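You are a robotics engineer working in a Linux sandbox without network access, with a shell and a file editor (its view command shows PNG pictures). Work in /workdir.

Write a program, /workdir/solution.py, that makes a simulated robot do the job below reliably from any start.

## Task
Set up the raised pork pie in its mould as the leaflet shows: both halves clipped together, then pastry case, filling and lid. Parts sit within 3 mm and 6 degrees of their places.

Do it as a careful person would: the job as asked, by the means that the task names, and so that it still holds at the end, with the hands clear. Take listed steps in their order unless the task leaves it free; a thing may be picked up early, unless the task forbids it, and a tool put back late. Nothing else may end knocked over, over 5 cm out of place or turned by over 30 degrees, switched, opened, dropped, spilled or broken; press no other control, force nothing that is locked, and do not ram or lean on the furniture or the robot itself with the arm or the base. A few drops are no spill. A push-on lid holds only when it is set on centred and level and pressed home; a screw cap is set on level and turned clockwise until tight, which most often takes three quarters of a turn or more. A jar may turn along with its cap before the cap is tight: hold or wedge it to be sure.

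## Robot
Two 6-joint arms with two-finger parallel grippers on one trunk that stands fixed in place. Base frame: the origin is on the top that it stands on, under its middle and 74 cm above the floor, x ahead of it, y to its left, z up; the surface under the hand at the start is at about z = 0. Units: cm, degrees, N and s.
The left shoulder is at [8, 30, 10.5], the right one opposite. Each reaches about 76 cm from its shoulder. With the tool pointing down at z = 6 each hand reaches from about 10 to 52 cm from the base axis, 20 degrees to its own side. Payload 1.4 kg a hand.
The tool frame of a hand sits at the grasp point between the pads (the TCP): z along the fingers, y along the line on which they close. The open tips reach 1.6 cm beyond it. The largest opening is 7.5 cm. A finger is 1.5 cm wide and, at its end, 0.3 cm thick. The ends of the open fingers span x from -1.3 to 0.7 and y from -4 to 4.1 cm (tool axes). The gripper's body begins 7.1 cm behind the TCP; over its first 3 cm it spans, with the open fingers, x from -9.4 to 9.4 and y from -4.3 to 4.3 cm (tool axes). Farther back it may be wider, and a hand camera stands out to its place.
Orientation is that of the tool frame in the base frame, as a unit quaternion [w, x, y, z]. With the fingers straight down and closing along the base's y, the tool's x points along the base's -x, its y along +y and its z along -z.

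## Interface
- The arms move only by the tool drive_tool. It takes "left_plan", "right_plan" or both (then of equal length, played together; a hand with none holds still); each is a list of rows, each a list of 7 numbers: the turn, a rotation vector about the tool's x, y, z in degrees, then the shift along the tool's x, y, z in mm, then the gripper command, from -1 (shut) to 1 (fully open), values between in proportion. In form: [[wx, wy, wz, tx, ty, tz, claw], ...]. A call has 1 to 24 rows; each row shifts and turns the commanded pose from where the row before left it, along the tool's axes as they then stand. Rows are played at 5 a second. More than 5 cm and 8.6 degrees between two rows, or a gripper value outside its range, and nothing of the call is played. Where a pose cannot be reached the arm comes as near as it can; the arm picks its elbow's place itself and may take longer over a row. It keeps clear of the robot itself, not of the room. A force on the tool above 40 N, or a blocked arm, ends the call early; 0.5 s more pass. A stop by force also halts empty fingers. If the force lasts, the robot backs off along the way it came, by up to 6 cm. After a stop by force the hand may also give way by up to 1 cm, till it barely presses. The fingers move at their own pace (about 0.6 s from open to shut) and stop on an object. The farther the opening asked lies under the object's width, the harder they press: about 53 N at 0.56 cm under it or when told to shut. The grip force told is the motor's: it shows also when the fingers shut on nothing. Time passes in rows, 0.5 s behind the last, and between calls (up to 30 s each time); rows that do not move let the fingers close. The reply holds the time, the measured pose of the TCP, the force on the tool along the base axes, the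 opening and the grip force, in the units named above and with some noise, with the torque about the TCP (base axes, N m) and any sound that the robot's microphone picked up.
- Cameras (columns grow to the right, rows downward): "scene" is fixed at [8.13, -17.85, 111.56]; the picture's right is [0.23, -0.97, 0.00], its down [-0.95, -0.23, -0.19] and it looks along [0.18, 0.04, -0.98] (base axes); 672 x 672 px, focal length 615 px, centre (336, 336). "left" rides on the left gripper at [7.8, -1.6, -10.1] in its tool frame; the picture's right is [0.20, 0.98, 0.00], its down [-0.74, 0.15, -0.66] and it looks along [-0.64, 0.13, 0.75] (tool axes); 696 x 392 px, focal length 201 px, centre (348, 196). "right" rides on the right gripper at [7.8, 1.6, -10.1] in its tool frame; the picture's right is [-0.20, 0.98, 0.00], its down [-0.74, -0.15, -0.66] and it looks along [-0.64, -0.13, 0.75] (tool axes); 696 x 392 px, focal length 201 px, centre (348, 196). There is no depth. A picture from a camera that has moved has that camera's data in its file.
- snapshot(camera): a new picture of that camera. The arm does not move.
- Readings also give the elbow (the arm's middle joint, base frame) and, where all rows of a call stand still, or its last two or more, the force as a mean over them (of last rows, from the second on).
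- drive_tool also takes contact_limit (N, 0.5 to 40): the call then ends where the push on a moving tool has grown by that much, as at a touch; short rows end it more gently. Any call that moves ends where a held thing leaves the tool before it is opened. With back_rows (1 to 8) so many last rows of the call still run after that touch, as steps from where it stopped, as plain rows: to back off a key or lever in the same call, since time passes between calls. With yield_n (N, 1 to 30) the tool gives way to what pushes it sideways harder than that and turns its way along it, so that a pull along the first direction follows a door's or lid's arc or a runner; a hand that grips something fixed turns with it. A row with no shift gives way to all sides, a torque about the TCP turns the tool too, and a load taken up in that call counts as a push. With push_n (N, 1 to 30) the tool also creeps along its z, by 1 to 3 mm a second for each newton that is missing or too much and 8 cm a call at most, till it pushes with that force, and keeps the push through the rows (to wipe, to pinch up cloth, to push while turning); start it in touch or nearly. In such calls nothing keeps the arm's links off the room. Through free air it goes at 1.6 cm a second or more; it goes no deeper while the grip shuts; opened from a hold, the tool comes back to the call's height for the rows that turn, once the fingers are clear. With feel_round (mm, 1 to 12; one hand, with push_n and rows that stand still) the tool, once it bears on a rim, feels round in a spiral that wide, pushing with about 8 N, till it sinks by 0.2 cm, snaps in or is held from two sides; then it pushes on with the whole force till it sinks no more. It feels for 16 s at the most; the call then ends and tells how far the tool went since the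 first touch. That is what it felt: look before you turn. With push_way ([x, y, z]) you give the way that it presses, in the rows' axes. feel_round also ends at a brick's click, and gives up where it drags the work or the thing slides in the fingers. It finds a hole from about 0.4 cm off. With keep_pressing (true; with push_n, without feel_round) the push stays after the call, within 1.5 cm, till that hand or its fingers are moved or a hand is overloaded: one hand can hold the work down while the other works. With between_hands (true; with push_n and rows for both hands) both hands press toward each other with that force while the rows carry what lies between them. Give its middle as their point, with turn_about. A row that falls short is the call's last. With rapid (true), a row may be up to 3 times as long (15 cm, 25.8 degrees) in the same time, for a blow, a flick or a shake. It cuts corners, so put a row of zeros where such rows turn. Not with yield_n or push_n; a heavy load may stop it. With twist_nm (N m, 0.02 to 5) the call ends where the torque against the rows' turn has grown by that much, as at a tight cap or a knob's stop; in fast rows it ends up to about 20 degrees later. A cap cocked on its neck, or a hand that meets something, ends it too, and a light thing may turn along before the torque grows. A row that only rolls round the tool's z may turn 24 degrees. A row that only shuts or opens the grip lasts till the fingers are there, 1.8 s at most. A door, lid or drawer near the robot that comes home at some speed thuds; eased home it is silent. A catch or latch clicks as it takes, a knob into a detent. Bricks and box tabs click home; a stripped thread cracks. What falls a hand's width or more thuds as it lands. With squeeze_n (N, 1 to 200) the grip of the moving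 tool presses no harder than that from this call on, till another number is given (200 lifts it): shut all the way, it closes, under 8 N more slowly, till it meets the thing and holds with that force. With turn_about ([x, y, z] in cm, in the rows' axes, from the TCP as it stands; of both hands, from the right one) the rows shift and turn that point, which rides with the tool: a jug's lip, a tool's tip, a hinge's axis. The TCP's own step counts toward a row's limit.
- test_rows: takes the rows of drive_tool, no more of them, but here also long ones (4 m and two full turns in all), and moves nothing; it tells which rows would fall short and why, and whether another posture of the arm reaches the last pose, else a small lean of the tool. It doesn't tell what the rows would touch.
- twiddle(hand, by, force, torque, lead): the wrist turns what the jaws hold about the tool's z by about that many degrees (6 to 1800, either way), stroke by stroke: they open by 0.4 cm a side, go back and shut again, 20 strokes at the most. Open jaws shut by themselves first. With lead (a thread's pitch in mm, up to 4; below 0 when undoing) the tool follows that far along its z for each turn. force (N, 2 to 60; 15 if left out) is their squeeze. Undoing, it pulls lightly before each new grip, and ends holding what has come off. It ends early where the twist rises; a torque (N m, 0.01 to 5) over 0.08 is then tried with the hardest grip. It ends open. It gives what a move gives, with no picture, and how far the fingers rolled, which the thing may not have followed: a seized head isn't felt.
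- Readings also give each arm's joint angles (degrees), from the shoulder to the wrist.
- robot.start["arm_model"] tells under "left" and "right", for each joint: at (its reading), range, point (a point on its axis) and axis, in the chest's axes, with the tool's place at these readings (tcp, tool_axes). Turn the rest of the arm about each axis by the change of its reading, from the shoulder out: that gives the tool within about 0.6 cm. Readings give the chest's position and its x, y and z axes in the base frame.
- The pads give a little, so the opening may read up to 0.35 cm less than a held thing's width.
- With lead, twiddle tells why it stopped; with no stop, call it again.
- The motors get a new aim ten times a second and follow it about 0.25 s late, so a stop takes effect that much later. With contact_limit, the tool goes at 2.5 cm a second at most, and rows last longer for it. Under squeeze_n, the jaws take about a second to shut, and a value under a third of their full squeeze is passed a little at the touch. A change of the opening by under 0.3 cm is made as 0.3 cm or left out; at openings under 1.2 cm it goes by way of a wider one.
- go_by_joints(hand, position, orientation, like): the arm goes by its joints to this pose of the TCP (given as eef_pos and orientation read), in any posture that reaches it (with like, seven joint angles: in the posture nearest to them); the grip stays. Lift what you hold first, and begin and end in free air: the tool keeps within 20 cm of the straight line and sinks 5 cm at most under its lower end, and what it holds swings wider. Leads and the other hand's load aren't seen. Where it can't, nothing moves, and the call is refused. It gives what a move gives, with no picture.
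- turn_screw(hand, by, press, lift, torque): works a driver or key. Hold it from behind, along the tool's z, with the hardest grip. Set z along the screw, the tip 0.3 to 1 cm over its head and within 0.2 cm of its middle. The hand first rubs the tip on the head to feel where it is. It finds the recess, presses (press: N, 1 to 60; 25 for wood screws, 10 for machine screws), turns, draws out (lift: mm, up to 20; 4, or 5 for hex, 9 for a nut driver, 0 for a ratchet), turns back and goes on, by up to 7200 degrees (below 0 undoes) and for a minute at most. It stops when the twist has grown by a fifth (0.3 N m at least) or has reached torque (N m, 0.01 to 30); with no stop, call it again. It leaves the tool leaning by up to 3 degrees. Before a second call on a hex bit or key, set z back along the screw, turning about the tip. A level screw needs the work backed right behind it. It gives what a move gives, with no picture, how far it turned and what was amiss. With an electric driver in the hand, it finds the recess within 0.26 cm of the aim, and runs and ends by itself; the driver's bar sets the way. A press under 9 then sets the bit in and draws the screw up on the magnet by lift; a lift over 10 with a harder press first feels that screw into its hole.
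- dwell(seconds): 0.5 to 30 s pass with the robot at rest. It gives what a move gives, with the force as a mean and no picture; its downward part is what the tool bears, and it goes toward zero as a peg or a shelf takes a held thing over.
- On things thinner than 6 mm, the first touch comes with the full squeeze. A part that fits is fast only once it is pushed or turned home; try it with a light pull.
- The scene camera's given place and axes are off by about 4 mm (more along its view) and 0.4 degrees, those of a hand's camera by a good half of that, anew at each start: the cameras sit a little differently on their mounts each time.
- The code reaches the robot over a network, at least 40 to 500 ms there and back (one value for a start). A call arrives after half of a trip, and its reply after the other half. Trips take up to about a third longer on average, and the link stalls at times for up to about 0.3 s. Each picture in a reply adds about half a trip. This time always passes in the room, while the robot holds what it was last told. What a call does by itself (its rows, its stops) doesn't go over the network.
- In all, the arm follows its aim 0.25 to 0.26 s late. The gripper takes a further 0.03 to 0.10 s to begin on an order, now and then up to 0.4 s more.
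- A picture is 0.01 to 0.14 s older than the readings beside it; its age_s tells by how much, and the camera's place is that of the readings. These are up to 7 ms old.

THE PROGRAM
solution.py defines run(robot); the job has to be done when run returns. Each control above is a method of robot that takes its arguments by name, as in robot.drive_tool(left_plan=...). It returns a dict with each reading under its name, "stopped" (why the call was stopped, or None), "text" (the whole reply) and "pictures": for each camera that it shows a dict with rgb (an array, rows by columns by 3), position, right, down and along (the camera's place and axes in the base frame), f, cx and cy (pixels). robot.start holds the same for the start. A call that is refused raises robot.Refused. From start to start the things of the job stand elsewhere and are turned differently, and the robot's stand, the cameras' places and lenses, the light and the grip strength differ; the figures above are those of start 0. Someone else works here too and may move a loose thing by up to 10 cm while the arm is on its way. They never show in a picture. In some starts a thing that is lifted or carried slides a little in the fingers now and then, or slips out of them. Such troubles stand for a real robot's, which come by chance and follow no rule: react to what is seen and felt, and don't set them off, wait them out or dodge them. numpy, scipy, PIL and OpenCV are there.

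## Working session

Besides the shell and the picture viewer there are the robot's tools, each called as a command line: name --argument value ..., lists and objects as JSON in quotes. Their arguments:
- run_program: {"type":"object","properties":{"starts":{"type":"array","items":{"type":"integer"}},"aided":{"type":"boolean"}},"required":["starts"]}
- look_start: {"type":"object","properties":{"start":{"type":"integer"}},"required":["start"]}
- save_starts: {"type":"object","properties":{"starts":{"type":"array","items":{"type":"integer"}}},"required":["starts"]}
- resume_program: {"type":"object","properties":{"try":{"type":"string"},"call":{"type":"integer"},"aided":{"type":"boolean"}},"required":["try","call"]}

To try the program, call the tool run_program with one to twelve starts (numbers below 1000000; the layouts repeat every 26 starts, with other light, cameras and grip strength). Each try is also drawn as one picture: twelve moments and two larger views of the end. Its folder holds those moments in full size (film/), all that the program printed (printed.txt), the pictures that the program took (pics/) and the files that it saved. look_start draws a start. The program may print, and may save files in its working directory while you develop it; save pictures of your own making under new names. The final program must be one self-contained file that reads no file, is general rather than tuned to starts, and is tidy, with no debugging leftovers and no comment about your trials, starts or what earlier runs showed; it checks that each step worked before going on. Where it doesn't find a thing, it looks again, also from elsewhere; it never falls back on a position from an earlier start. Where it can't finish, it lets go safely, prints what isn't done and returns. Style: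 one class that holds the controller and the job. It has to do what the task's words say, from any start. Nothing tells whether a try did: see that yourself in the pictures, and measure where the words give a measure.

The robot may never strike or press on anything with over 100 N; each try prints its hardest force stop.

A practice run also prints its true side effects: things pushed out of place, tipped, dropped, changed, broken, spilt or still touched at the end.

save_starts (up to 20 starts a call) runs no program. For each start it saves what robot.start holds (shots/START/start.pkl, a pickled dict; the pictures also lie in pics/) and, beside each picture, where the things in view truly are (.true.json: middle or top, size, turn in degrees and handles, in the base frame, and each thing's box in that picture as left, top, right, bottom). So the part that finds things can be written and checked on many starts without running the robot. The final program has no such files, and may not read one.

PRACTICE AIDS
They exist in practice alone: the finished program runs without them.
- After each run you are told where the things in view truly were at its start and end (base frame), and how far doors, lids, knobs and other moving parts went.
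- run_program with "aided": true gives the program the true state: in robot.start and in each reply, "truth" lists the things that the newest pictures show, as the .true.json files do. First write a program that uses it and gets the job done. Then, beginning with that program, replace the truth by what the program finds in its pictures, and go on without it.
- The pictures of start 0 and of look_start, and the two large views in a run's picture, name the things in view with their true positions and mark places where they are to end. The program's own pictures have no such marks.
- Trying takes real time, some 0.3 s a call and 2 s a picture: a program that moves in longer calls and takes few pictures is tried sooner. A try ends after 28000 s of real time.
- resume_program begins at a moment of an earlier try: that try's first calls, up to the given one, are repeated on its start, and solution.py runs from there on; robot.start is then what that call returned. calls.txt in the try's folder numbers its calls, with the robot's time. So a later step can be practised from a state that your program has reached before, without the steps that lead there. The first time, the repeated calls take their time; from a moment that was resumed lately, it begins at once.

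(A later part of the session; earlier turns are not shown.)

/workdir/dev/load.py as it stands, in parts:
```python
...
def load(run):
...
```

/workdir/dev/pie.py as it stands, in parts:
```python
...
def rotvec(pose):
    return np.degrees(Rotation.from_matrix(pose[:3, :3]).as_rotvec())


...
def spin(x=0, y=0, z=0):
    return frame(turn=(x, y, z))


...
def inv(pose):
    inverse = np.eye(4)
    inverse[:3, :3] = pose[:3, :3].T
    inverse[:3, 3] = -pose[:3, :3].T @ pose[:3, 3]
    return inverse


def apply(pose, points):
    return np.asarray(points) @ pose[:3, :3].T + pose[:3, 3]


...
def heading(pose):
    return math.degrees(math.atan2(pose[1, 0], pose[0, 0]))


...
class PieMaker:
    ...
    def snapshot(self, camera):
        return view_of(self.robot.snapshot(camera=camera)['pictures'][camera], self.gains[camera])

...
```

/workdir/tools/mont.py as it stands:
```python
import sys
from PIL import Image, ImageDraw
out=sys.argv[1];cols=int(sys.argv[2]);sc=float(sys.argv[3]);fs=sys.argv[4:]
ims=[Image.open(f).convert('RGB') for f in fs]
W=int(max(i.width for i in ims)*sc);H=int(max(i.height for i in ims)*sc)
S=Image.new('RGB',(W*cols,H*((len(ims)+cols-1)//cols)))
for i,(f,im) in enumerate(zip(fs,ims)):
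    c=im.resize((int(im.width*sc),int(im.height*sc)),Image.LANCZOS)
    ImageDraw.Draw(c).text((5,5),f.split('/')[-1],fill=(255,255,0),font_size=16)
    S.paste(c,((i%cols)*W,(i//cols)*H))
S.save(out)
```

```bash
cd /workdir && cat dev/harness.py stub.py tools/ed.py tools/log.sh tools/sum.sh build.sh
```

```text
"""dev only: records replies, logs what the controller does, saves overlays."""
import pickle,traceback,time,os,zlib
from dbg import *
import pie
class Rec:
    def __init__(s,robot):s.r=robot;s.start=robot.start;s.Refused=robot.Refused;s.calls=[];s.truth=robot.start.get('truth');s.last=robot.start
    def __getattr__(s,n):
        def f(**k):
            r=getattr(s.r,n)(**k);s.calls.append((n,k,r));s.truth=r.get('truth') or s.truth
            if 'clock' in r:s.last=r
            return r
        return f
class Replay:
    class Refused(Exception):pass
    def __init__(s,path):s.start,s.log=pickle.load(open(path,'rb'));s.i=0
    def __getattr__(s,n):
        def f(**k):
            if s.i>=len(s.log):raise SystemExit('end of log')
            m,k0,r=s.log[s.i];s.i+=1
            if m!=n or k.get('camera')!=k0.get('camera'):raise SystemExit(f'diverged at {s.i}')
            return r
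        return f
def f6(T):return '[%.2f %.2f %.2f|%.1f %.1f %.1f]'%(*T[:3,3],*rotvec(T))
def nm(p):return p.kind.name.split()[1]
class Dev(pie.PieMaker):
    def __init__(s,robot,out='.'):
        s.out=out;s.f=open(out+'/dev.log','w');s.depth=0;s.n=0;s.states=[];os.makedirs(out+'/ov',exist_ok=True);super().__init__(robot)
    def say(s,*a):print('%3d'%len(s.robot.calls),' '*s.depth,*a,file=s.f,flush=True)
    def save(s,v,items,text):
        k=len(s.robot.calls);cv2.imwrite(f'{s.out}/ov/{k:03d}.jpg',draw(v,items,2,None,f'{k} {text}')[...,::-1],[1,92])
    def look(s,hand,*stages):
        before=hand.pose;s.view=None;watched=[p for ps,*_ in stages for p in ps];g=hand.part and hand.grasp
        try:return super().look(hand,*stages)
        finally:
            v=s.view;t=f'look {hand.side[0]} fix {norm(hand.pose[:3,3]-before[:3,3]):.2f} brd {s.bs:.2f}';T=s.robot.truth
            def err(kind,pose):
                e=T and vs_truth(s,pie.Record(kind=kind,pose=pose),T)
                return ' e(%.1f %.1f %.1f %.0f %d/%d)'%(*e[0],e[1],*e[2]) if e else ''
            items=[(BOARD,s.board,(0,255,255))]+[(p.kind.mesh,p.pose) for p in watched if p.pose is not None]
            if hand.part:
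                t+=f' held {hand.support:.2f} at {f6(inv(s.base.pose)@hand.pose@hand.hold)}{err(hand.part.kind,hand.pose@hand.hold)} Fz{hand.force[2]}';items.append((hand.mesh,hand.pose@hand.hold,(0,0,255)))
                if hand.grasp is not g:t+=' SLID'+f6(hand.grasp@inv(g))
            for p in watched:
                if p.pose is None:continue
                q=inv(s.base.pose if p.placed else s.board)@p.pose
                t+=f' {nm(p)} {getattr(p,"support",0):.2f}/{getattr(p,"shown",0):.1f}[%.2f %.2f %.1f]'%(*q[:2,3],heading(q))+(err(p.kind,p.pose) if not hand.part and p is watched[-1] else '')
            s.say(t)
            if v is not None:s.save(v,items,'')
            s.states.append(dict(call=len(s.robot.calls),side=hand.side,cam=hand.pose@hand.mount,tool=hand.pose,width=hand.width,board=s.board,held=hand.part and (nm(hand.part),hand.pose@hand.hold),grasp=g,parts=[(nm(p),p.pose,p.placed) for p in s.standing()]))
    def snapshot(s,c):s.view=super().snapshot(c);return s.view
    bs=0
    def register(s,*a,**k):r=super().register(*a,**k);s.bs=r.support;return r
    def inspect(s,hand,part):
        r=super().inspect(hand,part);e=s.robot.truth and vs_truth(s,part,s.robot.truth)
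        s.say('inspect',nm(part),'%.2f'%r.rating,f6(inv(s.board)@part.pose),'e(%.1f %.1f %.1f %.0f %d/%d)'%(*e[0],e[1],*e[2]) if e else '');s.save(s.view,[(BOARD,s.board,(0,255,255)),(part.kind.mesh,part.pose)],'inspect');return r
    def take_stock(s,v):
        super().take_stock(v);t=[]
        for p in [s.base]+s.parts:
            if p.placed:continue
            e=p.pose is not None and s.robot.truth and vs_truth(s,p,s.robot.truth)
            if p.pose is None:t.append(nm(p)+' MISSING')
            elif e and (norm(e[0])>1.4 or abs(e[1])>8 or abs(e[2][0]-e[2][1])>9):t.append(f'{nm(p)} off {e[0].round(0)} {e[1]:.0f} {e[2]}')
        s.say('stock',*t);s.save(v,[(BOARD,s.board,(0,255,255))]+[(p.kind.mesh,p.pose) for p in s.standing()],'stock')
    def choose_take(s,part):
        t=super().choose_take(part)
        if not t:s.say('take',nm(part),'NONE');return t
        s.say('take',nm(part),t.hand.side,'%.1f'%t.cost,f6(t.on_part@POINTING_DOWN),'aside' if t.seat is None else '',joints_for(t.hand.arm,part.pose@t.on_part).round());return t
    def nudge(s,hand,turn,*a,**k):
        r=hand.read;super().nudge(hand,turn,*a,**k);s.say(' nudge',' '.join('J%d %.2f(%+.2f)'%(i+1,turn[i],hand.read[i]-r[i]-turn[i]) for i in range(6) if turn[i] or abs(hand.read[i]-r[i])>.15))
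    def glide(s,hand,*goals,**k):
        super().glide(hand,*goals,**k);s.say(' glide',hand.side[0],len(goals),goals[-1][:3,3].round(),'miss',hand.pose[:3,3]-goals[-1][:3,3])
    def set_fingers(s,hand,o,*a,**k):
        super().set_fingers(hand,o,*a,**k);s.say('fingers',round(o,2),'->',hand.width,s.robot.last[hand.side+'_grasp_force'],'N')
    def back_off(s):
        import sys;s.say('SETBACK',sys.exc_info()[1]);super().back_off()
    def check_stay(s,v,part):
        s.focus(v,[part]);a=rated_fit(v,part.kind,part.pose,FLAT,.2).support;b=s.search(v,part,part.pose[:3,3],14) if a<.55 else None
        s.say(' stay',nm(part),'%.2f'%a,b and '%.2f at %.1f'%(b.rating,norm(apply(b.pose-part.pose,part.kind.centre))));super().check_stay(v,part)
    def is_seated(s,hand,part):
        try:return super().is_seated(hand,part)
        finally:s.save(s.view,[(p.kind.mesh,p.pose) for p in(s.base,part) if p.pose is not None],'seated');s.say('SEATED',nm(part),part.placed,'s%.2f'%getattr(part,'support',0),'%.2f %.1f'%s.misfit(part),f6(inv(s.base.pose)@part.pose),'TRUE',true_on_base(s.robot.truth))
    def play(s,hand,aims,**k):
        super().play(hand,aims,**k)
        for line in s.robot.last['text'].split('\n'):
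            if any(w in line.lower() for w in('sound','heard','microphone','short','click','thud')):s.say('!!',line[:200])
def go(robot,out='.',main=None):
    r=Rec(robot);m=Dev(r,out)
    try:main(m) if main else m.run()
    except Exception as e:
        m.say(traceback.format_exc());print('FAILED',repr(e)[:300])
    finally:
        if not isinstance(robot,Replay):pickle.dump((r.start,r.calls),open(out+'/calls.pkl','wb'))
        pickle.dump(m.states,open(out+'/states.pkl','wb'))
import sys
sys.path.insert(0,'/workdir/dev')
import harness
def run(robot): harness.go(robot)
def sub(f,a,b,n=1):
    s=open(f).read();assert s.count(a)>=1,(f,a);open(f,'w').write(s.replace(a,b) if n==0 else s.replace(a,b,n))
def between(f,a,b,new):
    s=open(f).read();i=s.index(a);j=s.index(b,i) if b else len(s);open(f,'w').write(s[:i]+new+s[j:])
A,B,C,D,E,F,G=['/workdir/src/'+n+'.py' for n in 'a_geometry b_shapes c_vision d_see e_move f_plan g_job'.split()];H='/workdir/dev/harness.py'
#!/bin/sh
# log.sh run from to : compact log
awk -v a=${2:-0} -v b=${3:-99999} '$1>=a && $1<=b' runs/$1*/dev.log | grep -v "${SKIP:-glide\|nudge\|stay}" | sed 's/look \([rl]\) fix/\1/; s/ brd//; s/  */ /g; s/-0\.0\([] |)]\)/0\1/g; s/0\.0\([] |)]\)/0\1/g;s/\([^0-9]\)0\./\1./g' | cut -c1-${W:-200}
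#!/bin/sh
# sum.sh RUNNO : setbacks and seats of each try
for d in /workdir/runs/$1*/; do echo "== $(basename $d) $(tail -1 $d/dev.log | cut -c1-4)"; grep -h "SETBACK\|SEATED\|Error\|!!\|stock .*\(MISS\|off\)" $d/dev.log | sed 's/  */ /g; s/SEATED \([a-z]*\) True/\1/; s/-0\.0\([] |)]\)/0\1/g; s/0\.0\([] |)]\)/0\1/g;s/\([^0-9]\)0\./\1./g; s/a move was stopped: stopped in//; s/; the commanded pose.*//;s/array//g' | awk '{ if ($0 ~ /TRUE/ && $2!="lid") { n=substr($2,1,3); if ($2=="SEATED") n=substr($3,1,3); split($0,a,"TRUE"); s=""; r=a[2]; while (match(r, n "\\([^)]*\\)")) { s=s " " substr(r,RSTART+3,RLENGTH-3); r=substr(r,RSTART+RLENGTH)}; print a[1] "T" s } else print }' | cut -c1-${W:-220}; done
#!/bin/sh
cd /workdir/src && cat [a-z]_*.py > ../dev/pie.py
```

```bash
cd /workdir && tools/sum.sh 026 | head -70; grep -h "SEATED" runs/02[3-6]*/dev.log | awk '{print $3,$4,$5}' | sort | awk '{k=$1; a[k]=a[k]" "$3} END{for(k in a) print k, a[k]}'
```

```text
== 026_start1 504 
 37 half s.28 .22 0 [-.22 -.02 .30|0 0 0] T (0 .15 0 -3/0)
 74 half s.43 .13 .5 [-.11 -.04 .30|0 -.1 179.5] T (0 .25 0 -1/0) (.1 .05 0 1/0)
113 clip s.60 .19 1.2 [6.34 -.04 .30|0 0 -1.2] T (.15 0 0 -1/0)
182 clip s.58 .13 .6 [-6.12 .13 .30|0 0 -179.4] T (.15 0 0 -1/0) (.05 .1 0 0/0)
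233 case s.66 .17 .8 [-.16 -.06 .70|0 0 179.2] T (-.2 -.1 0 -1/0)
276 filling s.43 .41 .8 [-.41 -.00 1.20|0 .1 -179.2] T (-.3 0 .1 1/0)
304 SEATED lid False s.56 .25 1.2 [-.21 -.14 5.60|0 0 1.2] T (-.2 -.1 .1 1/0)
304 SETBACK the pastry lid is .3 cm and 1 degrees off its place
310 SETBACK the pastry lid is not where it was
313 stock lid MISSING
315 stock lid MISSING
318 stock lid MISSING
321 stock lid MISSING
326 stock lid MISSING
329 stock lid MISSING
332 stock lid MISSING
333 SETBACK the pastry lid is not in sight
336 stock lid MISSING
339 stock lid MISSING
342 stock lid MISSING
345 stock lid MISSING
350 stock lid MISSING
353 stock lid MISSING
356 stock lid MISSING
357 SETBACK the pastry lid is not in sight
360 stock lid MISSING
363 stock lid MISSING
366 stock lid MISSING
369 stock lid MISSING
374 stock lid MISSING
377 stock lid MISSING
380 stock lid MISSING
381 SETBACK the pastry lid is not in sight
384 stock lid MISSING
387 stock lid MISSING
390 stock lid MISSING
393 stock lid MISSING
398 stock lid MISSING
401 stock lid MISSING
404 stock lid MISSING
405 SETBACK the pastry lid is not in sight
408 stock lid MISSING
411 stock lid MISSING
414 stock lid MISSING
417 stock lid MISSING
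422 stock lid MISSING
425 stock lid MISSING
428 stock lid MISSING
429 SETBACK the pastry lid is not in sight
432 stock lid MISSING
435 stock lid MISSING
438 stock lid MISSING
441 stock lid MISSING
446 stock lid MISSING
449 stock lid MISSING
452 stock lid MISSING
453 SETBACK the pastry lid is not in sight
456 stock lid MISSING
459 stock lid MISSING
462 stock lid MISSING
465 stock lid MISSING
470 stock lid MISSING
473 stock lid MISSING
476 stock lid MISSING
477 SETBACK the pastry lid is not in sight
480 stock lid MISSING
483 stock lid MISSING
486 stock lid MISSING
489 stock lid MISSING
clip  s0.43 s0.49 s0.49 s0.57 s0.34 s0.45 s0.53 s0.54 s0.54 s0.54 s0.55 s0.55 s0.56 s0.57 s0.58 s0.59 s0.60 s0.60 s0.61
filling  s0.33 s0.43 s0.45 s0.47
lid  s0.56 s0.48 s0.55 s0.61
half  s0.45 s0.46 s0.28 s0.38 s0.40 s0.43 s0.46 s0.49 s0.51 s0.53 s0.54 s0.56 s0.56 s0.56 s0.56 s0.58 s0.58 s0.61 s0.61 s0.63
case  s0.30 s0.63 s0.64 s0.65 s0.66 s0.67
```

```bash
cd /workdir && grep -n "SEATED clip" runs/026_start2/dev.log | cut -c1-60; n=$(grep -n "SEATED clip" runs/026_start2/dev.log | head -1 | cut -d: -f1); sed -n "$((n-32)),${n}p" runs/026_start2/dev.log | sed 's/look \([rl]\) fix/\1/; s/ brd//; s/  */ /g; s/\([^0-9]\)0\./\1./g' | cut -c1-210
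```

```text
130:131  SEATED clip True s0.61 0.24 0.4 [5.91 0.01 0.30|0.0
229:230  SEATED clip True s0.54 0.03 3.7 [-6.18 0.02 0.30|-0
 98 r .04 .88 clip .60/1.0[-11.13 .31 -125.3] e(.0 .0 -.0 -1 0/0)
 99 r .00 .89 clip .60/1.0[-11.13 .31 -125.5] e(.0 .0 -.0 -2 0/0)
100 fingers 0 -> 1.16 57.8 N
101 glide r 1 [ 29. -15. 10.] miss [-.16 -.14 -.22]
102 r .10 .88 held .69 at [-10.98 .22 2.72|1.2 -1.2 -125.5] e(.1 -.0 .0 -0 1/1) Fz-.8 SLID[-.00 .00 .00|-.0 .0 -.0]
105 glide r 3 [ 29. -33. 14.] miss [-.13 .03 .26]
106 r .82 .90 held .57 at [5.54 -.15 7.16|.4 .1 .4] e(.0 .1 -.0 -1 0/0) Fz.2 SLID[.00 -.00 .00|.0 .0 -.0] base .81/.8[-.03 -.01 -.1] half .49/.8[.09 -.03 -179.5] half .62/.5[.10 .00 .2]
107 glide r 1 [ 29. -34. 13.] miss [-.18 .06 .2 ]
108 r .11 .90 held .59 at [6.33 .00 6.25|2.3 -.1 .8] e(.1 .1 .1 -0 2/2) Fz-1.6 SLID[.00 -.00 .00|.0 -.0 -.0] base .79/.8[-.02 .00 -.2] half .47/.7[.08 -.05 -179.4] half .63/.4[.10 .01 .2]
109 nudge J2 .49(-.78) J5 .44(-.14) J6 -1.79(-.06)
110 nudge J2 .92(-.10)
111 r .04 .90 held .62 at [6.58 .09 6.12|2.0 -.5 2.3] e(.1 .0 .0 0 2/2) Fz-.9 SLID[.00 .00 .00|-.0 .0 .0] base .83/.8[-.08 .02 .1] half .55/.6[.08 -.06 -179.3] half .67/.4[.10 .02 .1]
112 nudge J2 3.32(+.02) J3 .00(+.20)
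113 r .13 .90 held .53 at [6.91 -.18 4.91|-2.2 -4.3 2.5] e(.0 -.1 -.0 1 5/2) Fz-.6 SLID[-.06 -.00 -.03|.0 4.0 .0] base .79/.8[-.13 .03 -.1] half .54/.5[.07 -.07 -179.1] half .68/.3[.10 .02 .0]
114 glide r 1 [ 29. -34. 10.] miss [ .06 -.16 .03]
115 r .14 .90 held .48 at [6.35 .03 3.38|.7 3.7 .6] e(-.0 -.0 .1 -0 4/4) Fz-.3 SLID[.05 -.00 .04|-.0 -4.0 .0] base .79/.8[-.08 .02 -.0] half .54/.5[.07 -.08 -179.0] half .64/.2[.11 .03 .1]
116 glide r 1 [ 29. -34. 9.] miss [ .11 .06 -.11]
117 r .13 .90 held .59 at [6.53 .13 1.77|.1 .5 .4] e(-.1 -.1 .1 0 0/0) Fz-.5 SLID[.00 .00 .00|.0 .0 .0] base .71/.7[-.11 .01 -.3] half .61/.3[.06 -.09 -178.9] half .42/.1[.11 .03 .1]
118 glide r 1 [ 29. -34. 7.] miss [.16 .03 .15]
119 r .07 .91 held .57 at [6.44 .19 .53|.4 .3 .4] e(-.1 -.1 .0 0 1/0) Fz-1.2 SLID[.00 .00 .00|-.0 .0 .0] base .75/.7[-.13 -.03 -.2] half .69/.2[.06 -.09 -178.9] half .51/.1[.11 .03 .1]
120 nudge J3 .00(+.25) J4 .00(-.36) J5 -.95(+.16) J6 2.73(-.44)
121 nudge J4 .00(-.26) J5 -.16(-.08) J6 .91(+.31)
122 nudge J1 .00(+.29) J2 -.32(+.33) J4 .27(-.54) J5 .00(+.25) J6 .00(+.22)
123 r .05 .90 held .51 at [6.10 .20 .33|.2 1.0 -3.1] e(-.1 -.0 .0 -0 1/1) Fz.7 SLID[.00 -.00 .00|-.0 .0 -.0] base .75/.7[-.14 -.07 -.1] half .62/.3[.05 -.08 -178.8] half .51/.1[.11 .03 .1]
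124 nudge J2 -.46(+.21) J4 .51(-.29)
125 nudge J2 -.33(-.15) J4 .00(+.26) J5 -.21(+.20) J6 1.22(+.14)
126 nudge J2 .00(+.26) J4 .53(+.07) J5 -.16(+.08) J6 -4.42(-.02)
127 r .13 .91 held .53 at [6.04 .10 .49|.2 1.1 -.0] e(-.0 .0 -.0 -0 1/1) Fz-.1 SLID[-.00 .00 .00|.0 -.0 .0] base .75/.7[-.12 -.07 -.1] half .64/.2[.04 -.10 -178.8] half .36/.1[.11 .03 .1]
128 nudge J1 .00(-.22) J2 .66(-.12) J6 .00(-.19)
129 fingers 2.4 -> 2.45 .0 N
130 glide r 1 [ 29. -33. 11.] miss [ .03 -.02 .22]
131 r .08 .88 base .78/.7[-.09 -.03 -.0] e(-.0 .1 -.1 -0 0/0)
131 SEATED clip True s.61 .24 .4 [5.91 .01 .30|.0 -.0 .4] TRUE hal(0 -.15 .0 1/0) hal(-.1 .05 .0 1/0) cli(-.15 0 .0 1/0)
```

```bash
cd /workdir/dev && cat t_rel.py; export OMP_NUM_THREADS=1; python3 t_rel.py filling fil cas 2>&1 | cut -c1-220 | tail -30; cat exp.py | head -40
```

```text
"""true place of filling/case/lid just before and after release"""
import sys,pickle,glob,re
from dbg import *
for d in sorted(glob.glob('/workdir/runs/0[12]*')):
    try:L=open(d+'/dev.log').read().split('\n')
    except Exception:continue
    hits=[(i,l) for i,l in enumerate(L) if 'SEATED' in l and sys.argv[1] in l.split('TRUE')[0]]
    if not hits:continue
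    st,calls=pickle.load(open(d+'/calls.pkl','rb'))
    for i,l in hits:
        c=int(l.split()[0]);b=[x for x in L[:i] if ' held ' in x][-1];c0=int(b.split()[0])
        f=lambda c:' '.join(x+')' for x in true_on_base(calls[c-1][2].get('truth')).split(') ') if x[:3] in sys.argv[2:])
        print(d[14:],re.search(r'at (\[.*?\])',b).group(1),f(c0),'->',f(c))
020_start12 [0.13 0.06 3.91|0.3 -0.2 -179.8] cas(0.3 0.1 0.0 -1/0) fil(0.3 0 3.0 0/7)) -> cas(0.3 0 0.0 -2/0) fil(0.5 0.1 0.1 -2/0))
022_start0 [0.00 0.04 3.76|-0.3 -0.2 -179.3] cas(0 0 0.0 2/0) fil(0 0 2.5 1/1)) -> cas(0 -0.1 0.0 2/0) fil(0 -0.1 0.1 1/0))
024_start16 [-0.04 0.06 3.93|0.7 -0.2 1.0] cas(0 0 0.0 1/0) fil(0 -0.1 2.8 2/1)) -> cas(0 0.1 0.0 1/0) fil(0.1 0.2 0.1 1/0))
024_start21 [-0.00 0.08 3.98|0.1 0.5 -178.5] cas(0.2 0.1 0.0 2/0) fil(0.3 0.1 3.0 3/4)) -> cas(0.2 0.1 0.0 2/0) fil(0.4 0.1 0.1 3/0))
026_start1 [-0.13 -0.06 3.84|-0.1 0.3 179.6] cas(-0.3 0 0.0 0/0) fil(-0.3 0 2.5 1/1)) -> cas(-0.3 0 0.0 0/0) fil(-0.3 0 0.1 1/0))
026_start2 [-0.04 -0.08 3.93|-0.3 0.5 179.4] cas(-0.1 -0.1 0.0 0/0) fil(-0.1 -0.1 2.8 -5/1)) -> cas(-0.1 -0.2 0.0 -1/0) fil(-0.19 -0.3 0.1 -3/0))
import pickle
from core import *
np.set_printoptions(precision=2,suppress=True,linewidth=200)
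class X:
    def __init__(s,robot):
        s.robot=robot;s.st=robot.start;s.log=[];s.r=s.st
        s.arms={h:arm_of(s.st,h) for h in('left','right')};s.cmd={h:read_pose(s.st,h) for h in s.arms}
    def go(s,h,T,claw=1,tail=0,**kw):
        q=ik(s.arms[h],T)
        if (q<LOW).any() or (q>HIGH).any(): print('limit',T[:3,3],q);return
        T0=s.cmd[h];a=s.arms[h];q0=ik(a,T0)
        n=int(max(1,np.ceil(np.linalg.norm(T[:3,3]-T0[:3,3])/2.5),np.ceil(np.abs(q-q0).max()/6),np.ceil(np.linalg.norm(rotvec(inv(T0)@T))/5.5)))
        P=[fk(a,q0+(q-q0)*i/n) for i in range(n+1)]
        for i in range(n+1):P[i][:3,3]=T0[:3,3]+(T[:3,3]-T0[:3,3])*i/n
        rows=[list(rotvec(inv(A)@B))+list((inv(A)@B)[:3,3]*10)+[claw] for A,B in zip(P,P[1:])]+[[0]*6+[claw]]*tail
        for i in range(0,len(rows),24): s.r=s.robot.drive_tool(**{h+'_plan':rows[i:i+24]},**kw)
        s.cmd[h]=T.copy()
        if s.r['stopped']:print(s.r['stopped'])
        return s.r
    def snap(s,*cams,tag=''):
        for c in cams:
            p=s.robot.snapshot(camera=c)
            s.log.append(dict(h=c,r=s.r,pic=p['pictures'][c],tag=tag,truth=p.get('truth')))
    def save(s):pickle.dump((s.st,s.log),open('log.pkl','wb'))
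```

```bash
cd /workdir && for r in 026_start2 026_start1; do n=$(grep -n "SEATED filling" runs/$r/dev.log | head -1 | cut -d: -f1); sed -n "$((n-22)),${n}p" runs/$r/dev.log | sed 's/look \([rl]\) fix/\1/; s/ brd//; s/  */ /g; s/\([^0-9]\)0\./\1./g; s/SLID\[[^]]*\]//' | cut -c1-230; echo; done
```

```text
388 r .01 .90 filling .67/1.0[-21.68 9.69 153.9] e(-.4 -.2 .4 -1 1/0)
389 fingers 0 -> 4.49 3.7 N
390 glide r 1 [38. -5. 9.] miss [ .04 -.12 -.24]
391 r .14 .90 held .53 at [-21.66 9.32 3.20|-1.0 .0 154.9] e(-.5 -.2 .4 -1 1/0) Fz-1.4 
393 glide r 2 [ 29. -27. 13.] miss [ .04 .07 -.26]
394 r 1.02 .91 held .47 at [-.96 .43 6.69|-2.0 2.0 -179.1] e(.0 -.1 -.1 -0 2/2) Fz-.5  base .83/.5[-.04 .07 -.5] half .59/.4[.02 .00 -179.9] half .53/.3[.01 -.02 -.5] case .69/.5[-.13 -.09 179.7]
395 glide r 1 [ 29. -27. 13.] miss [-.27 .05 -.16]
396 r .07 .91 held .50 at [-.17 -.45 7.66|.4 1.8 179.0] e(-.0 -.1 .0 -1 1/1) Fz-1.7  base .79/.6[-.06 .09 -.5] half .61/.4[.02 -.00 -179.9] half .52/.3[.00 -.01 -.5] case .71/.5[-.13 -.09 179.8]
397 glide r 1 [ 29. -27. 12.] miss [-.15 -.04 -.02]
398 r .07 .91 held .49 at [-.07 -.13 6.80|-.7 2.6 -179.5] e(.0 -.1 -.0 -1 2/2) Fz-.9  base .80/.6[-.06 .08 -.5] half .56/.4[.02 -.01 -180.0] half .47/.3[-.01 -.01 -.5] case .71/.5[-.12 -.10 179.8]
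399 nudge J1 .00(+.23) J4 -.29(+.30) J5 .00(+.17)
400 nudge J4 -.22(-.08) J5 .17(-.19) J6 .00(+.17)
401 r .06 .91 held .48 at [-.06 .04 6.82|-.8 3.4 -179.3] e(-.0 -.2 -.0 -0 2/2) Fz-1.5  base .79/.6[-.09 .09 -.5] half .55/.4[.02 -.01 -180.0] half .49/.3[-.01 -.00 -.5] case .70/.5[-.12 -.10 179.9]
402 nudge J2 3.01(+.07) J3 .00(+.23)
403 r .10 .91 held .36 at [-.02 -.15 5.15|-.5 1.5 179.6] e(-.0 -.1 -.1 4 1/2) Fz-1.3  base .79/.6[-.08 .08 -.4] half .54/.4[.01 -.00 -179.9] half .50/.3[-.01 -.00 -.6] case .73/.5[-.11 -.11 179.9]
404 glide r 1 [ 29. -27. 10.] miss [ .1 -.01 .12]
405 r .05 .91 held .34 at [-.04 .01 3.98|.3 -.5 -179.4] e(.0 -.1 -.1 5 0/1) Fz-1.0  base .77/.6[-.05 .07 -.6] half .51/.3[.02 -.01 -180.0] half .49/.3[-.02 .01 -.7] case .70/.4[-.11 -.11 179.8]
406 nudge J2 .00(-.28) J3 .00(+.37) J4 .00(-.36) J6 .79(+.46)
407 r .01 .91 held .34 at [-.04 -.08 3.93|-.3 .5 179.4] e(.0 -.1 -.0 4 0/1) Fz-.2  base .79/.6[-.06 .07 -.4] half .53/.4[.02 -.01 -180.0] half .44/.3[-.02 -.00 -.8] case .69/.4[-.11 -.10 179.9]
408 fingers 5.74 -> 5.75 .0 N
409 glide r 1 [ 29. -27. 14.] miss [ .19 -.01 .15]
410 r .09 .90 base .77/.6[-.07 .08 -.5] e(-.0 .1 -.1 1 0/0)
410 SEATED filling True s.33 .36 1.5 [-.26 -.25 1.20|.0 -.0 178.5] TRUE hal(-.17 -.05 .0 -1/0) hal(-.03 .05 .0 -1/0) cli(-.05 -.19 .0 -1/0) cli(-.05 .09 .0 -1/0) cas(-.1 -.2 .0 -1/0) fil(-.19 -.3 .1 -3/0)

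255 glide r 1 [30. -3. 13.] miss [-. .02 -.17]
256 r .04 .90 held .66 at [-.09 -.02 6.67|.2 -.5 179.4] e(-.0 -.2 .0 -2 0/1) Fz-.1  base .74/.5[.04 -.04 .2] half .40/.3[-.18 -.08 .1] half .41/.4[-.07 -.06 178.8] case .67/.5[-.17 -.05 179.2]
257 nudge J2 -.38(-.39) J3 .00(+.56) J4 .00(-.85)
258 nudge J4 .28(-.70)
259 nudge J2 -.18(+.17) J4 .66(+.34)
260 r .03 .90 held .64 at [-.05 -.06 6.87|.8 -1.0 179.4] e(.0 -.2 .0 -2 1/1) Fz-1.9  base .71/.5[.03 -.02 .3] half .38/.3[-.18 -.10 -.0] half .47/.4[-.07 -.06 178.7] case .67/.5[-.17 -.05 179.2]
261 nudge J2 1.95(-.36) J3 .00(+.41) J4 .00(-.39)
262 r .03 .90 held .56 at [.01 -.15 5.76|-1.3 .8 179.9] e(-.0 -.2 .0 -1 1/2) Fz-1.4  base .75/.5[.04 -.01 -.2] half .40/.3[-.18 -.10 .1] half .42/.4[-.06 -.06 178.8] case .67/.5[-.18 -.05 179.3]
263 glide r 1 [30. -3. 10.] miss [-.09 -.06 -.05]
264 r .03 .91 held .59 at [.01 -.21 3.82|-1.1 1.4 179.6] e(.0 -.2 .1 -1 1/1) Fz1.1  base .70/.5[.04 -.01 .0] half .42/.3[-.19 -.09 .1] half .47/.4[-.05 -.06 178.8] case .67/.4[-.17 -.05 179.3]
265 nudge J2 .00(-.34) J3 .00(+.57) J4 -.39(-.02) J5 .19(-.34) J6 .00(-.24)
266 nudge J3 -.41(+.39) J5 .00(+.34)
267 nudge J1 .00(+.27) J4 -.41(-.33) J5 -.44(+.20) J6 .00(+.31)
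268 r .03 .91 held .56 at [-.22 -.01 3.88|.2 .4 179.7] e(-.0 -.2 .0 -1 0/1) Fz-1.1  base .72/.5[.04 -.01 .0] half .37/.3[-.20 -.10 .0] half .43/.4[-.05 -.08 178.7] case .46/.4[-.17 -.03 179.4]
269 nudge J1 .00(-.18) J4 .21(-.22) J5 .26(-.31) J6 .00(-.18)
270 nudge J2 .00(-.20) J3 .00(+.22) J4 .31(-.35)
271 r .07 .91 held .57 at [-.19 -.05 3.84|.1 .5 179.7] e(-.0 -.1 -.0 -1 0/1) Fz-1.2  base .71/.5[.06 -.02 .1] half .41/.3[-.19 -.10 .1] half .47/.4[-.05 -.08 178.8] case .46/.4[-.17 -.02 179.4]
272 nudge J4 .00(+.16) J5 .28(-.18)
273 r .06 .91 held .58 at [-.13 -.06 3.84|-.1 .3 179.6] e(-.0 -.2 .1 -1 0/1) Fz-1.6  base .71/.5[.08 -.01 .1] half .39/.3[-.19 -.10 .1] half .49/.4[-.06 -.08 178.8] case .47/.4[-.17 -.02 179.4]
274 fingers 5.74 -> 5.79 .1 N
275 glide r 1 [30. -3. 14.] miss [-.06 .07 -.09]
276 r .06 .91 base .72/.5[.05 -.02 .1] e(-.0 -.0 -.1 0 0/0)
276 SEATED filling True s.43 .41 .8 [-.41 -.00 1.20|-.0 .1 -179.2] TRUE hal(-.1 .05 .0 -1/0) hal(-.1 -.05 .0 0/0) cli(.15 0 .0 -1/0) cli(-.05 .1 .0 0/0) cas(-.3 0 .0 0/0) fil(-.3 0 .1 1/0)
```

```bash
cd /workdir && grep -n "^ *40[5-9]\|^ *410" runs/026_start2/calls.txt | cut -c1-200; grep -n "def true_on_base" -A14 dev/dbg.py; python3 - <<'E'
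import pickle
st,c=pickle.load(open('/workdir/runs/026_start2/calls.pkl','rb'))
for t in c[406][2]['truth']:print({k:v for k,v in t.items() if 'box' not in k})
print(c[407][1], c[407][2]['text'][:600])
E
ls runs/026_start2
```

```text
405:405 1500.4 s snapshot
406:406 1503.2 s drive_tool
407:407 1503.3 s snapshot
408:408 1504.9 s drive_tool
409:409 1508.6 s drive_tool
410:410 1508.7 s snapshot
31:def true_on_base(T):
32-    b=[t for t in T or [] if t['name']=='mould base']
33-    if not b:return ''
34-    B=inv(frame((*b[0]['centre'][:2],1.5),(0,0,b[0]['yaw'])));out=[]
35-    for t in T:
36-        n=t['name'].split()[1];c=apply(B,t['centre'])
37-        if n in('base','prep') or abs(c[0])>8 or abs(c[1])>4.5:continue
38-        want={'half':(0,1.65,2.9),'clip':(6.15,0,3.1),'case':(0,0,3.5),'filling':(0,0,3.25),'lid':(0,0,7.0)}[n]
39-        d=c-np.array(want)*(np.sign(c[0]) or 1,np.sign(c[1]) or 1,1)
40-        out.append('%s(%.2g %.2g %.1f %d/%d)'%(n[:3],*d.round(2)+0.,(t['yaw']-b[0]['yaw']+90)%180-90,t['tilt']))
41-    return ' '.join(out)
{'name': 'mould half', 'centre': [27.4, -26.8, 4.4], 'size': [13.2, 3.3, 5.2], 'yaw': 88.0, 'tilt': 0, 'foot_top_z': [1.8, 7.0]}
{'name': 'mould half', 'centre': [30.8, -27.0, 4.4], 'size': [13.2, 3.3, 5.2], 'yaw': -92.0, 'tilt': 0, 'foot_top_z': [1.8, 7.0]}
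{'name': 'mould clip', 'centre': [28.8, -33.1, 4.6], 'size': [1.6, 1.2, 5.6], 'yaw': -92.0, 'tilt': 0, 'foot_top_z': [1.8, 7.4]}
{'name': 'mould clip', 'centre': [29.3, -20.8, 4.6], 'size': [1.6, 1.2, 5.6], 'yaw': 88.0, 'tilt': 0, 'foot_top_z': [1.8, 7.4]}
{'name': 'pastry case', 'centre': [29.0, -26.9, 5.0], 'size': [8.8, 6.0, 5.6], 'yaw': 89.0, 'tilt': 0, 'foot_top_z': [2.2, 7.8]}
{'name': 'pork filling', 'centre': [29.0, -26.9, 7.5], 'size': [7.4, 4.6, 4.1], 'yaw': -96.0, 'tilt': 1, 'foot_top_z': [5.4, 9.6]}
{'name': 'pastry lid', 'centre': [28.5, -47.0, 3.7], 'size': [9.2, 6.4, 2.8], 'yaw': -90.0, 'tilt': 0, 'foot_top_z': [2.3, 5.1]}
{'name': 'mould base', 'centre': [29.1, -27.0, 1.9], 'size': [16.0, 9.0, 0.7], 'yaw': -91.0, 'tilt': 0, 'foot_top_z': [1.5, 2.2]}
{'name': 'red prep board', 'centre': [29.0, -27.0, 1.8], 'size': [56.0, 28.0, 3.5], 'yaw': -90.0, 'tilt': 0, 'foot_top_z': [0.0, 3.5]}
{'name': 'pork pie leaflet', 'centre': [57.9, -34.3, 13.3], 'size': [42.0, 19.3, 26.5], 'yaw': -92.0, 'tilt': 0, 'foot_top_z': [0.0, 26.5]}
{'right_plan': [[0.0, 0.0, 0.0, 0.0, 0.0, 0.0, 0.5306666666666666], [0.0, 0.0, 0.0, 0.0, 0.0, 0.0, 0.5306666666666666], [0.0, 0.0, 0.0, 0.0, 0.0, 0.0, 0.5306666666666666]]} clock: 1504.9
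left_eef_pos: [1.89, 57.51, 16.62]
left_orientation: [-0.017, 0.769, -0.639, -0.006]
left_force: [-0.6, -0.7, 0.7]
left_mean force: [0.07, 0.0, 0.08]
left_wrist_torque: [-0.01, 0.01, 0.0]
left_gripper_width: 7.51
left_grasp_force: 0.2
left_joint angles: [-99.3, 9.9, 0.0, 84.2, 84.1, 89.1, 1.3]
left_elbow: [4.93, 36.52, 36.5]
right_eef_pos: [28.91, -27.24, 10.06]
right_orientation: [0.066, -0.684, 0.725, 0.055]
right_force: [0.3, 0.8, -0.7]
right_mean force: [0.05, 0.19, -0.28]
right_wrist_torque: [-0.03, 0.0, -0.01]
right_gripper_width: 5.75
right_grasp_force: 0.0
right_joint ang
calls.pkl
calls.txt
dev.log
film
film.png
ov
pics
printed.txt
solution.py
states.pkl
```

```bash
cd /workdir/dev && python3 - <<'E'
import pickle
from dbg import *
st,c=pickle.load(open('/workdir/runs/026_start2/calls.pkl','rb'))
S=pickle.load(open('/workdir/runs/026_start2/states.pkl','rb'))
for s in S:
    if 390<s['call']<409 and s['held']:
        T=[t for t in c[s['call']-1][2]['truth'] if 'filling' in t['name']][0]
        h=inv(s['tool'])@s['held'][1]
        print(s['call'],T['centre'],T['yaw'],T['tilt'],'est',heading(s['held'][1]).__round__(1),'tool',round(heading(s['tool']@spin(z=90)),1),'rel',rotvec(h@inv(s['grasp'])).round(1),(h-s['grasp'])[:3,3].round(2))
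E
cd /workdir; python3 tools/mont.py /tmp/m.png 2 0.6 runs/026_start2/ov/{401,403,405,407}.jpg
```

```text
391 [39.1, -5.1, 6.3] -115.0 0 est 64.5 tool 154.7 rel [ 0.9 -0.2  0.1] [-0.02 -0.06 -0.07]
394 [29.5, -26.0, 10.3] -90.0 2 est 90.5 tool -179.9 rel [ 1.5 -0.1 -0.7] [-0.02 -0.11 -0.04]
396 [28.7, -26.7, 11.2] -91.0 1 est 88.6 tool 179.1 rel [ 1.1 -0.1  0.3] [-0.01 -0.06 -0.04]
398 [28.9, -26.8, 10.4] -90.0 2 est 90.0 tool -179.6 rel [ 1.1 -0.1  0.2] [-0.01 -0.07 -0.04]
401 [29.1, -26.8, 10.4] -90.0 2 est 90.2 tool -179.8 rel [ 1.2 -0.2 -0.2] [-0.02 -0.08 -0.04]
403 [29.0, -26.9, 8.8] -95.0 2 est 89.2 tool -179.8 rel [1.3 0.  0.7] [ 0.08 -0.09  0.49]
405 [29.1, -26.9, 7.6] -95.0 1 est 90.1 tool -179.5 rel [1.2 0.  0.2] [ 0.   -0.09 -0.  ]
407 [29.0, -26.9, 7.5] -96.0 1 est 89.1 tool 179.4 rel [1.2 0.  0.1] [-0.   -0.09 -0.  ]
```

View /tmp/m.png

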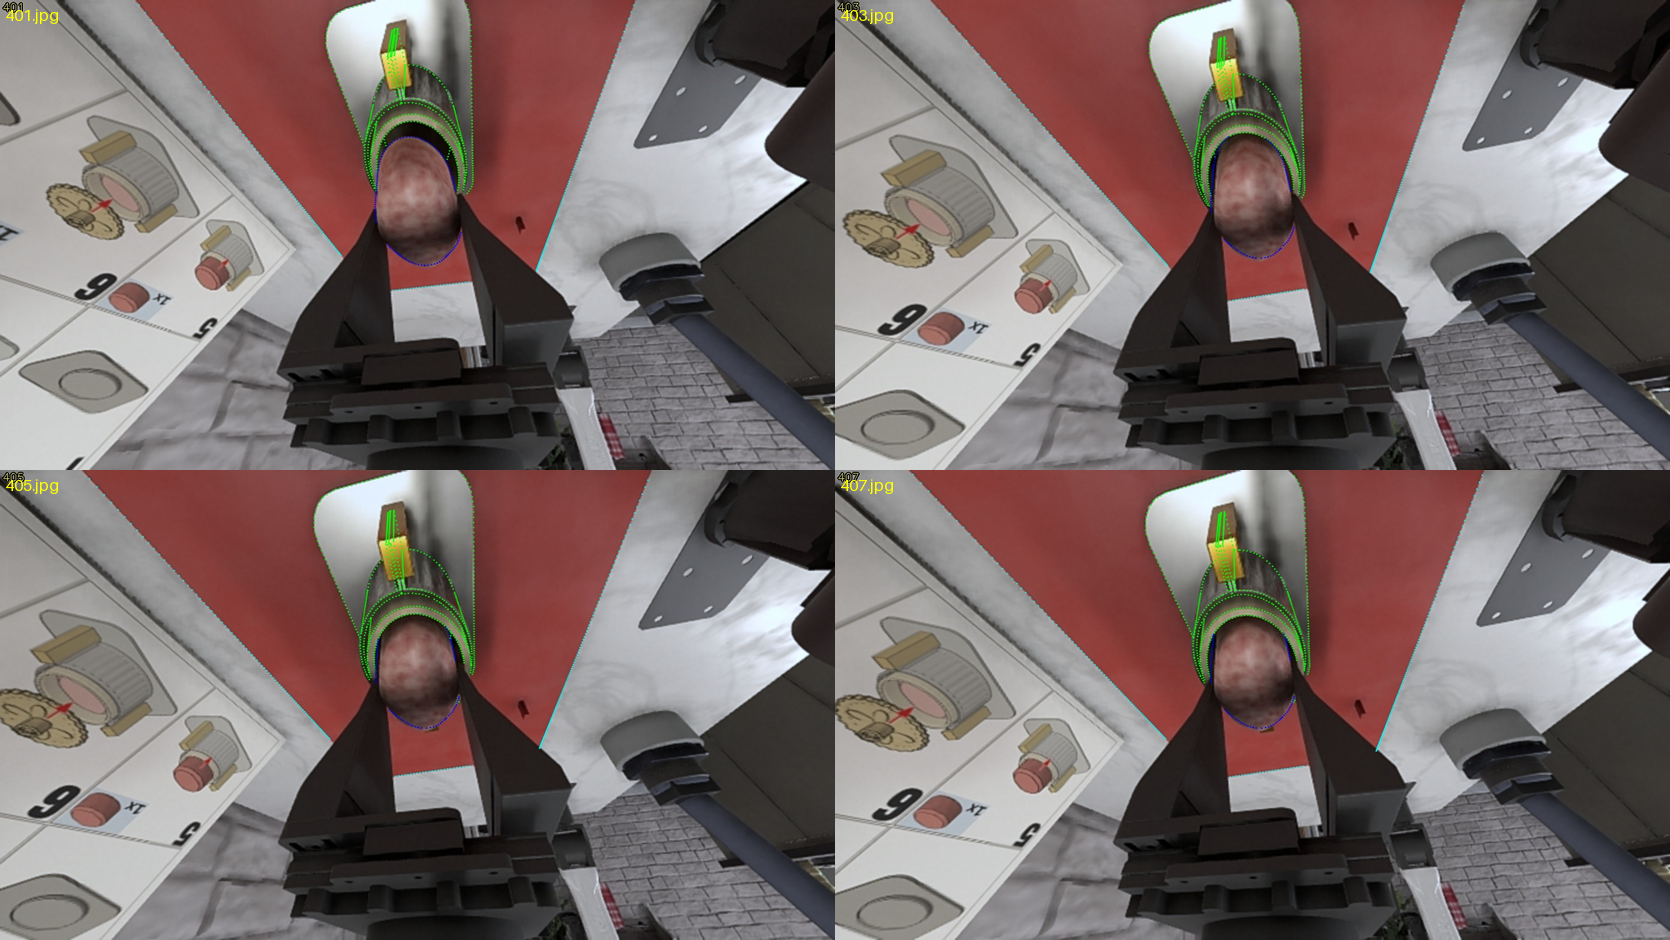

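```bash
cd /workdir && cat > dev/rel.py <<'E'
import numpy as np,sys
sys.path.insert(0,'/workdir/dev')
def go(robot,variant,side='right'):
    def T(r,tag):
        t=robot.snapshot(camera=side)['truth']
        print(tag,r and (r[side+'_gripper_width'],r[side+'_grasp_force'],r[side+'_eef_pos']),[(x['name'][-4:],x['centre'],x['yaw'],x['tilt']) for x in t if x['name'][-4:] in('case','ling','base')])
    def f(o,n=3,**k):return robot.drive_tool(**{side+'_plan':[[0]*6+[o/3.75-1]]*n},**k)
    r=robot.dwell(seconds=.5);T(r,'before');w=r[side+'_gripper_width']
    if variant=='A':T(f(5.74),'open')
    if variant=='B':
        T(f(0,8,squeeze_n=1),'sq1');T(f(w+.35,5),'small');T(f(5.74),'open')
    if variant=='C':
        T(f(w+.35,5),'small');T(f(5.74),'open')
    if variant=='D':
        T(f(0,8,squeeze_n=2.5),'sq2.5');T(f(0,8,squeeze_n=1.5),'sq1.5');T(f(0,8,squeeze_n=1),'sq1');T(f(w+.35,5),'small');T(f(5.74),'open')
    r=robot.drive_tool(**{side+'_plan':[[0,0,0,0,0,-10,.53]]*4});T(r,'up')
E
cat > solution.py <<'E'
import sys
sys.path.insert(0,'/workdir/dev')
import rel
def run(robot): rel.go(robot,'D')
E
```

```text
(no output)
```

resume_program --try "026_start2" --call 407 --aided true

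```text
start 2: the program ran to its end; ended at 1517 s after 14 calls; force stops 0; side effects: none; picture: runs/027_start2/film.png
truly, at the start (base frame, cm): mould half middle [25.6, -2.9, 4.1], turned 14.0 degrees; mould half middle [39.4, -14.7, 4.1], turned -178.0 degrees; mould clip middle [19.5, -14.0, 4.3], turned -90.0 degrees; mould clip middle [19.5, -40.0, 4.3], turned -90.0 degrees; pastry case middle [40.7, -39.8, 4.3], turned 7.0 degrees; pork filling middle [11.6, -42.1, 2.3], turned 89.0 degrees; pastry lid middle [28.5, -47.0, 3.7], turned -90.0 degrees; mould base middle [29.0, -27.0, 1.9], turned -90.0 degrees; red prep board middle [29.0, -27.0, 1.8], turned -90.0 degrees
truly, at the end (base frame, cm): mould half middle [27.3, -26.8, 4.4], turned 88.0 degrees; mould half middle [30.8, -27.0, 4.4], turned -92.0 degrees; mould clip middle [28.8, -33.1, 4.6], turned -92.0 degrees; mould clip middle [29.3, -20.8, 4.6], turned 88.0 degrees; pastry case middle [28.9, -26.9, 5.0], turned 88.0 degrees; pork filling middle [28.8, -26.8, 4.8], turned -94.0 degrees; pastry lid middle [28.5, -47.0, 3.7], turned -90.0 degrees; mould base middle [29.1, -27.0, 1.9], turned -91.0 degrees; red prep board middle [29.0, -27.0, 1.8], turned -90.0 degrees; pork pie leaflet middle [57.9, -34.3, 13.3], turned -92.0 degrees
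before (4.35, 7.8, [28.89, -27.21, 10.05]) [('case', [29.0, -26.9, 5.0], 89.0, 0), ('ling', [29.0, -26.9, 7.5], -96.0, 1), ('base', [29.1, -27.0, 1.9], -91.0, 0)]
sq2.5 (4.39, 6.3, [28.89, -27.22, 10.05]) [('case', [29.0, -26.9, 5.0], 89.0, 0), ('ling', [29.0, -26.9, 7.5], -96.0, 1), ('base', [29.1, -27.0, 1.9], -91.0, 0)]
sq1.5 (4.39, 6.0, [28.89, -27.22, 10.05]) [('case', [29.0, -26.9, 5.0], 89.0, 0), ('ling', [29.0, -26.9, 7.5], -96.0, 1), ('base', [29.1, -27.0, 1.9], -91.0, 0)]
sq1 (4.39, 5.8, [28.89, -27.22, 10.05]) [('case', [29.0, -26.9, 5.0], 89.0, 0), ('ling', [29.0, -26.9, 7.5], -96.0, 1), ('base', [29.1, -27.0, 1.9], -91.0, 0)]
small (4.69, 0.0, [28.89, -27.21, 10.05]) [('case', [28.9, -26.9, 5.0], 88.0, 0), ('ling', [28.8, -26.8, 4.8], -94.0, 0), ('base', [29.1, -27.0, 1.9], -91.0, 0)]
open (5.68, 0.1, [28.89, -27.22, 10.06]) [('case', [28.9, -26.9, 5.0], 88.0, 0), ('ling', [28.8, -26.8, 4.8], -94.0, 0), ('base', [29.1, -27.0, 1.9], -91.0, 0)]
up (5.68, 0.0, [28.88, -28.02, 13.67]) [('case', [28.9, -26.9, 5.0], 88.0, 0), ('ling', [28.8, -26.8, 4.8], -94.0, 0), ('base', [29.1, -27.0, 1.9], -91.0, 0)]
```

```bash
cd /workdir; r=024_start16; n=$(grep -n "SEATED filling" runs/$r/dev.log | head -1 | cut -d: -f1); sed -n "$((n-12)),${n}p" runs/$r/dev.log | sed 's/look \([rl]\) fix/\1/; s/ brd//; s/  */ /g; s/\([^0-9]\)0\./\1./g; s/SLID\[[^]]*\]//' | cut -c1-200
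```

```text
247 nudge J2 .00(-.18) J3 .00(+.21) J4 -.20(-.58) J5 .46(-.10)
248 nudge J4 .36(+.07) J5 -.10(+.14)
249 r .07 .89 held .60 at [.08 .08 6.80|.9 -.8 1.0] e(.0 .0 -.1 -1 1/2) Fz-2.0  base .77/.5[.05 -.02 -.3] half .66/.4[-.03 .07 2.3] half .45/.3[-.01 .08 -177.8] case .73/.5[-.01 .10 1.6]
250 nudge J2 2.37(-.48) J6 .00(-.20)
251 r .04 .89 held .52 at [.04 -.08 5.90|-1.0 -.2 1.0] e(.1 .1 -.1 -1 1/0) Fz-1.2  base .73/.6[.07 -.01 -.2] half .66/.4[-.03 .07 2.3] half .45/.3[-.01 .08 -177.7] case .72/.5[.00 .09 1.7]
252 glide r 1 [ 34. -36. 10.] miss [-.15 .09 .03]
253 r .00 .90 held .49 at [-.04 -.07 3.96|.6 -.3 .6] e(.1 .0 .0 -1 1/1) Fz-.6  base .74/.6[.04 .01 -.1] half .59/.4[-.04 .08 2.3] half .42/.3[-.02 .09 -177.8] case .69/.4[.01 .09 1.7]
254 nudge J4 -.23(-.01) J5 .00(-.16)
255 r .03 .89 held .50 at [-.04 .06 3.93|.7 -.2 1.0] e(.1 .0 -.0 -1 1/1) Fz-.7  base .72/.6[.05 .01 -.3] half .58/.4[-.04 .08 2.2] half .43/.3[-.02 .09 -177.8] case .71/.4[.01 .09 1.8]
256 fingers 5.74 -> 5.76 .1 N
257 glide r 1 [ 34. -36. 14.] miss [-.02 .06 .14]
258 r .07 .89 base .76/.6[.05 .01 -.3] e(.0 -.0 -.1 -0 0/0)
258 SEATED filling True s.45 .29 1.1 [.19 .21 1.20|.0 .0 1.1] TRUE hal(0 -.05 .0 0/0) hal(.1 .05 .0 0/0) cli(.05 -.1 .0 0/0) cli(-.05 -.1 .0 0/0) cas(0 .1 .0 1/0) fil(.1 .2 .1 1/0)
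```

```bash
cd /workdir/dev && python3 - <<'E'
import pickle,glob
from dbg import *
for r in ['020_start12','022_start0','024_start16','024_start21','026_start1','026_start2']:
    st,c=pickle.load(open(f'/workdir/runs/{r}/calls.pkl','rb'))
    S=pickle.load(open(f'/workdir/runs/{r}/states.pkl','rb'))
    i=max(i for i,s in enumerate(S) if s['held'] and s['held'][0]=='filling');s,n=S[i],S[i+1]
    g=lambda s,k:[t for t in c[s['call']-1][2]['truth'] if k in t['name']][0]
    R=s['tool'];d=lambda k:(np.array(g(n,k)['centre'])-g(s,k)['centre'])*(1,1,0)@R[:3,:3]
    h=inv(R)@s['held'][1]
    print(r,s['side'],'fil',d('fill').round(2),'case',d('case').round(2),'toolY.z',R[2,1].round(3),'toolX.z',R[2,0].round(2),'w',s['width'],'fil in tool',apply(inv(R),g(s,'fill')['centre']).round(2),'case',apply(inv(R),np.array(g(s,'case')['centre'])+(0,0,2.7)).round(2),g(s,'fill')['yaw']-g(s,'case')['yaw'])
E
```

```text
020_start12 right fil [ 0.2  -0.1  -0.01] case [-0.   0.1  0. ] toolY.z 0.014 toolX.z -0.06 w 4.38 fil in tool [-2.32  1.07  2.43] case [-2.31  0.97  2.53] 1.0
022_start0 right fil [-0.   0.1  0. ] case [-0.   0.1  0. ] toolY.z 0.002 toolX.z -0.35 w 4.42 fil in tool [ 0.52 -0.28  2.39] case [ 0.38 -0.28  2.01] -1.0
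024_start16 right fil [-0.11  0.3   0.02] case [-0.   0.1  0. ] toolY.z 0.001 toolX.z -0.17 w 4.47 fil in tool [-0.21  0.35  2.17] case [-0.25  0.45  1.97] -179.0
024_start21 right fil [ 0.09  0.   -0.03] case [0. 0. 0.] toolY.z 0.007 toolX.z -0.34 w 4.41 fil in tool [ 0.69 -0.6   2.25] case [ 0.6  -0.6   2.28] 181.0
026_start1 right fil [0. 0. 0.] case [0. 0. 0.] toolY.z 0.006 toolX.z -0.33 w 4.38 fil in tool [-0.49  0.84  2.59] case [-0.62  0.84  2.21] 1.0
026_start2 right fil [-0.1   0.2   0.02] case [0.  0.1 0. ] toolY.z 0.027 toolX.z -0.17 w 4.35 fil in tool [ 0.34 -0.36  2.24] case [ 0.3  -0.35  2.05] -185.0
```

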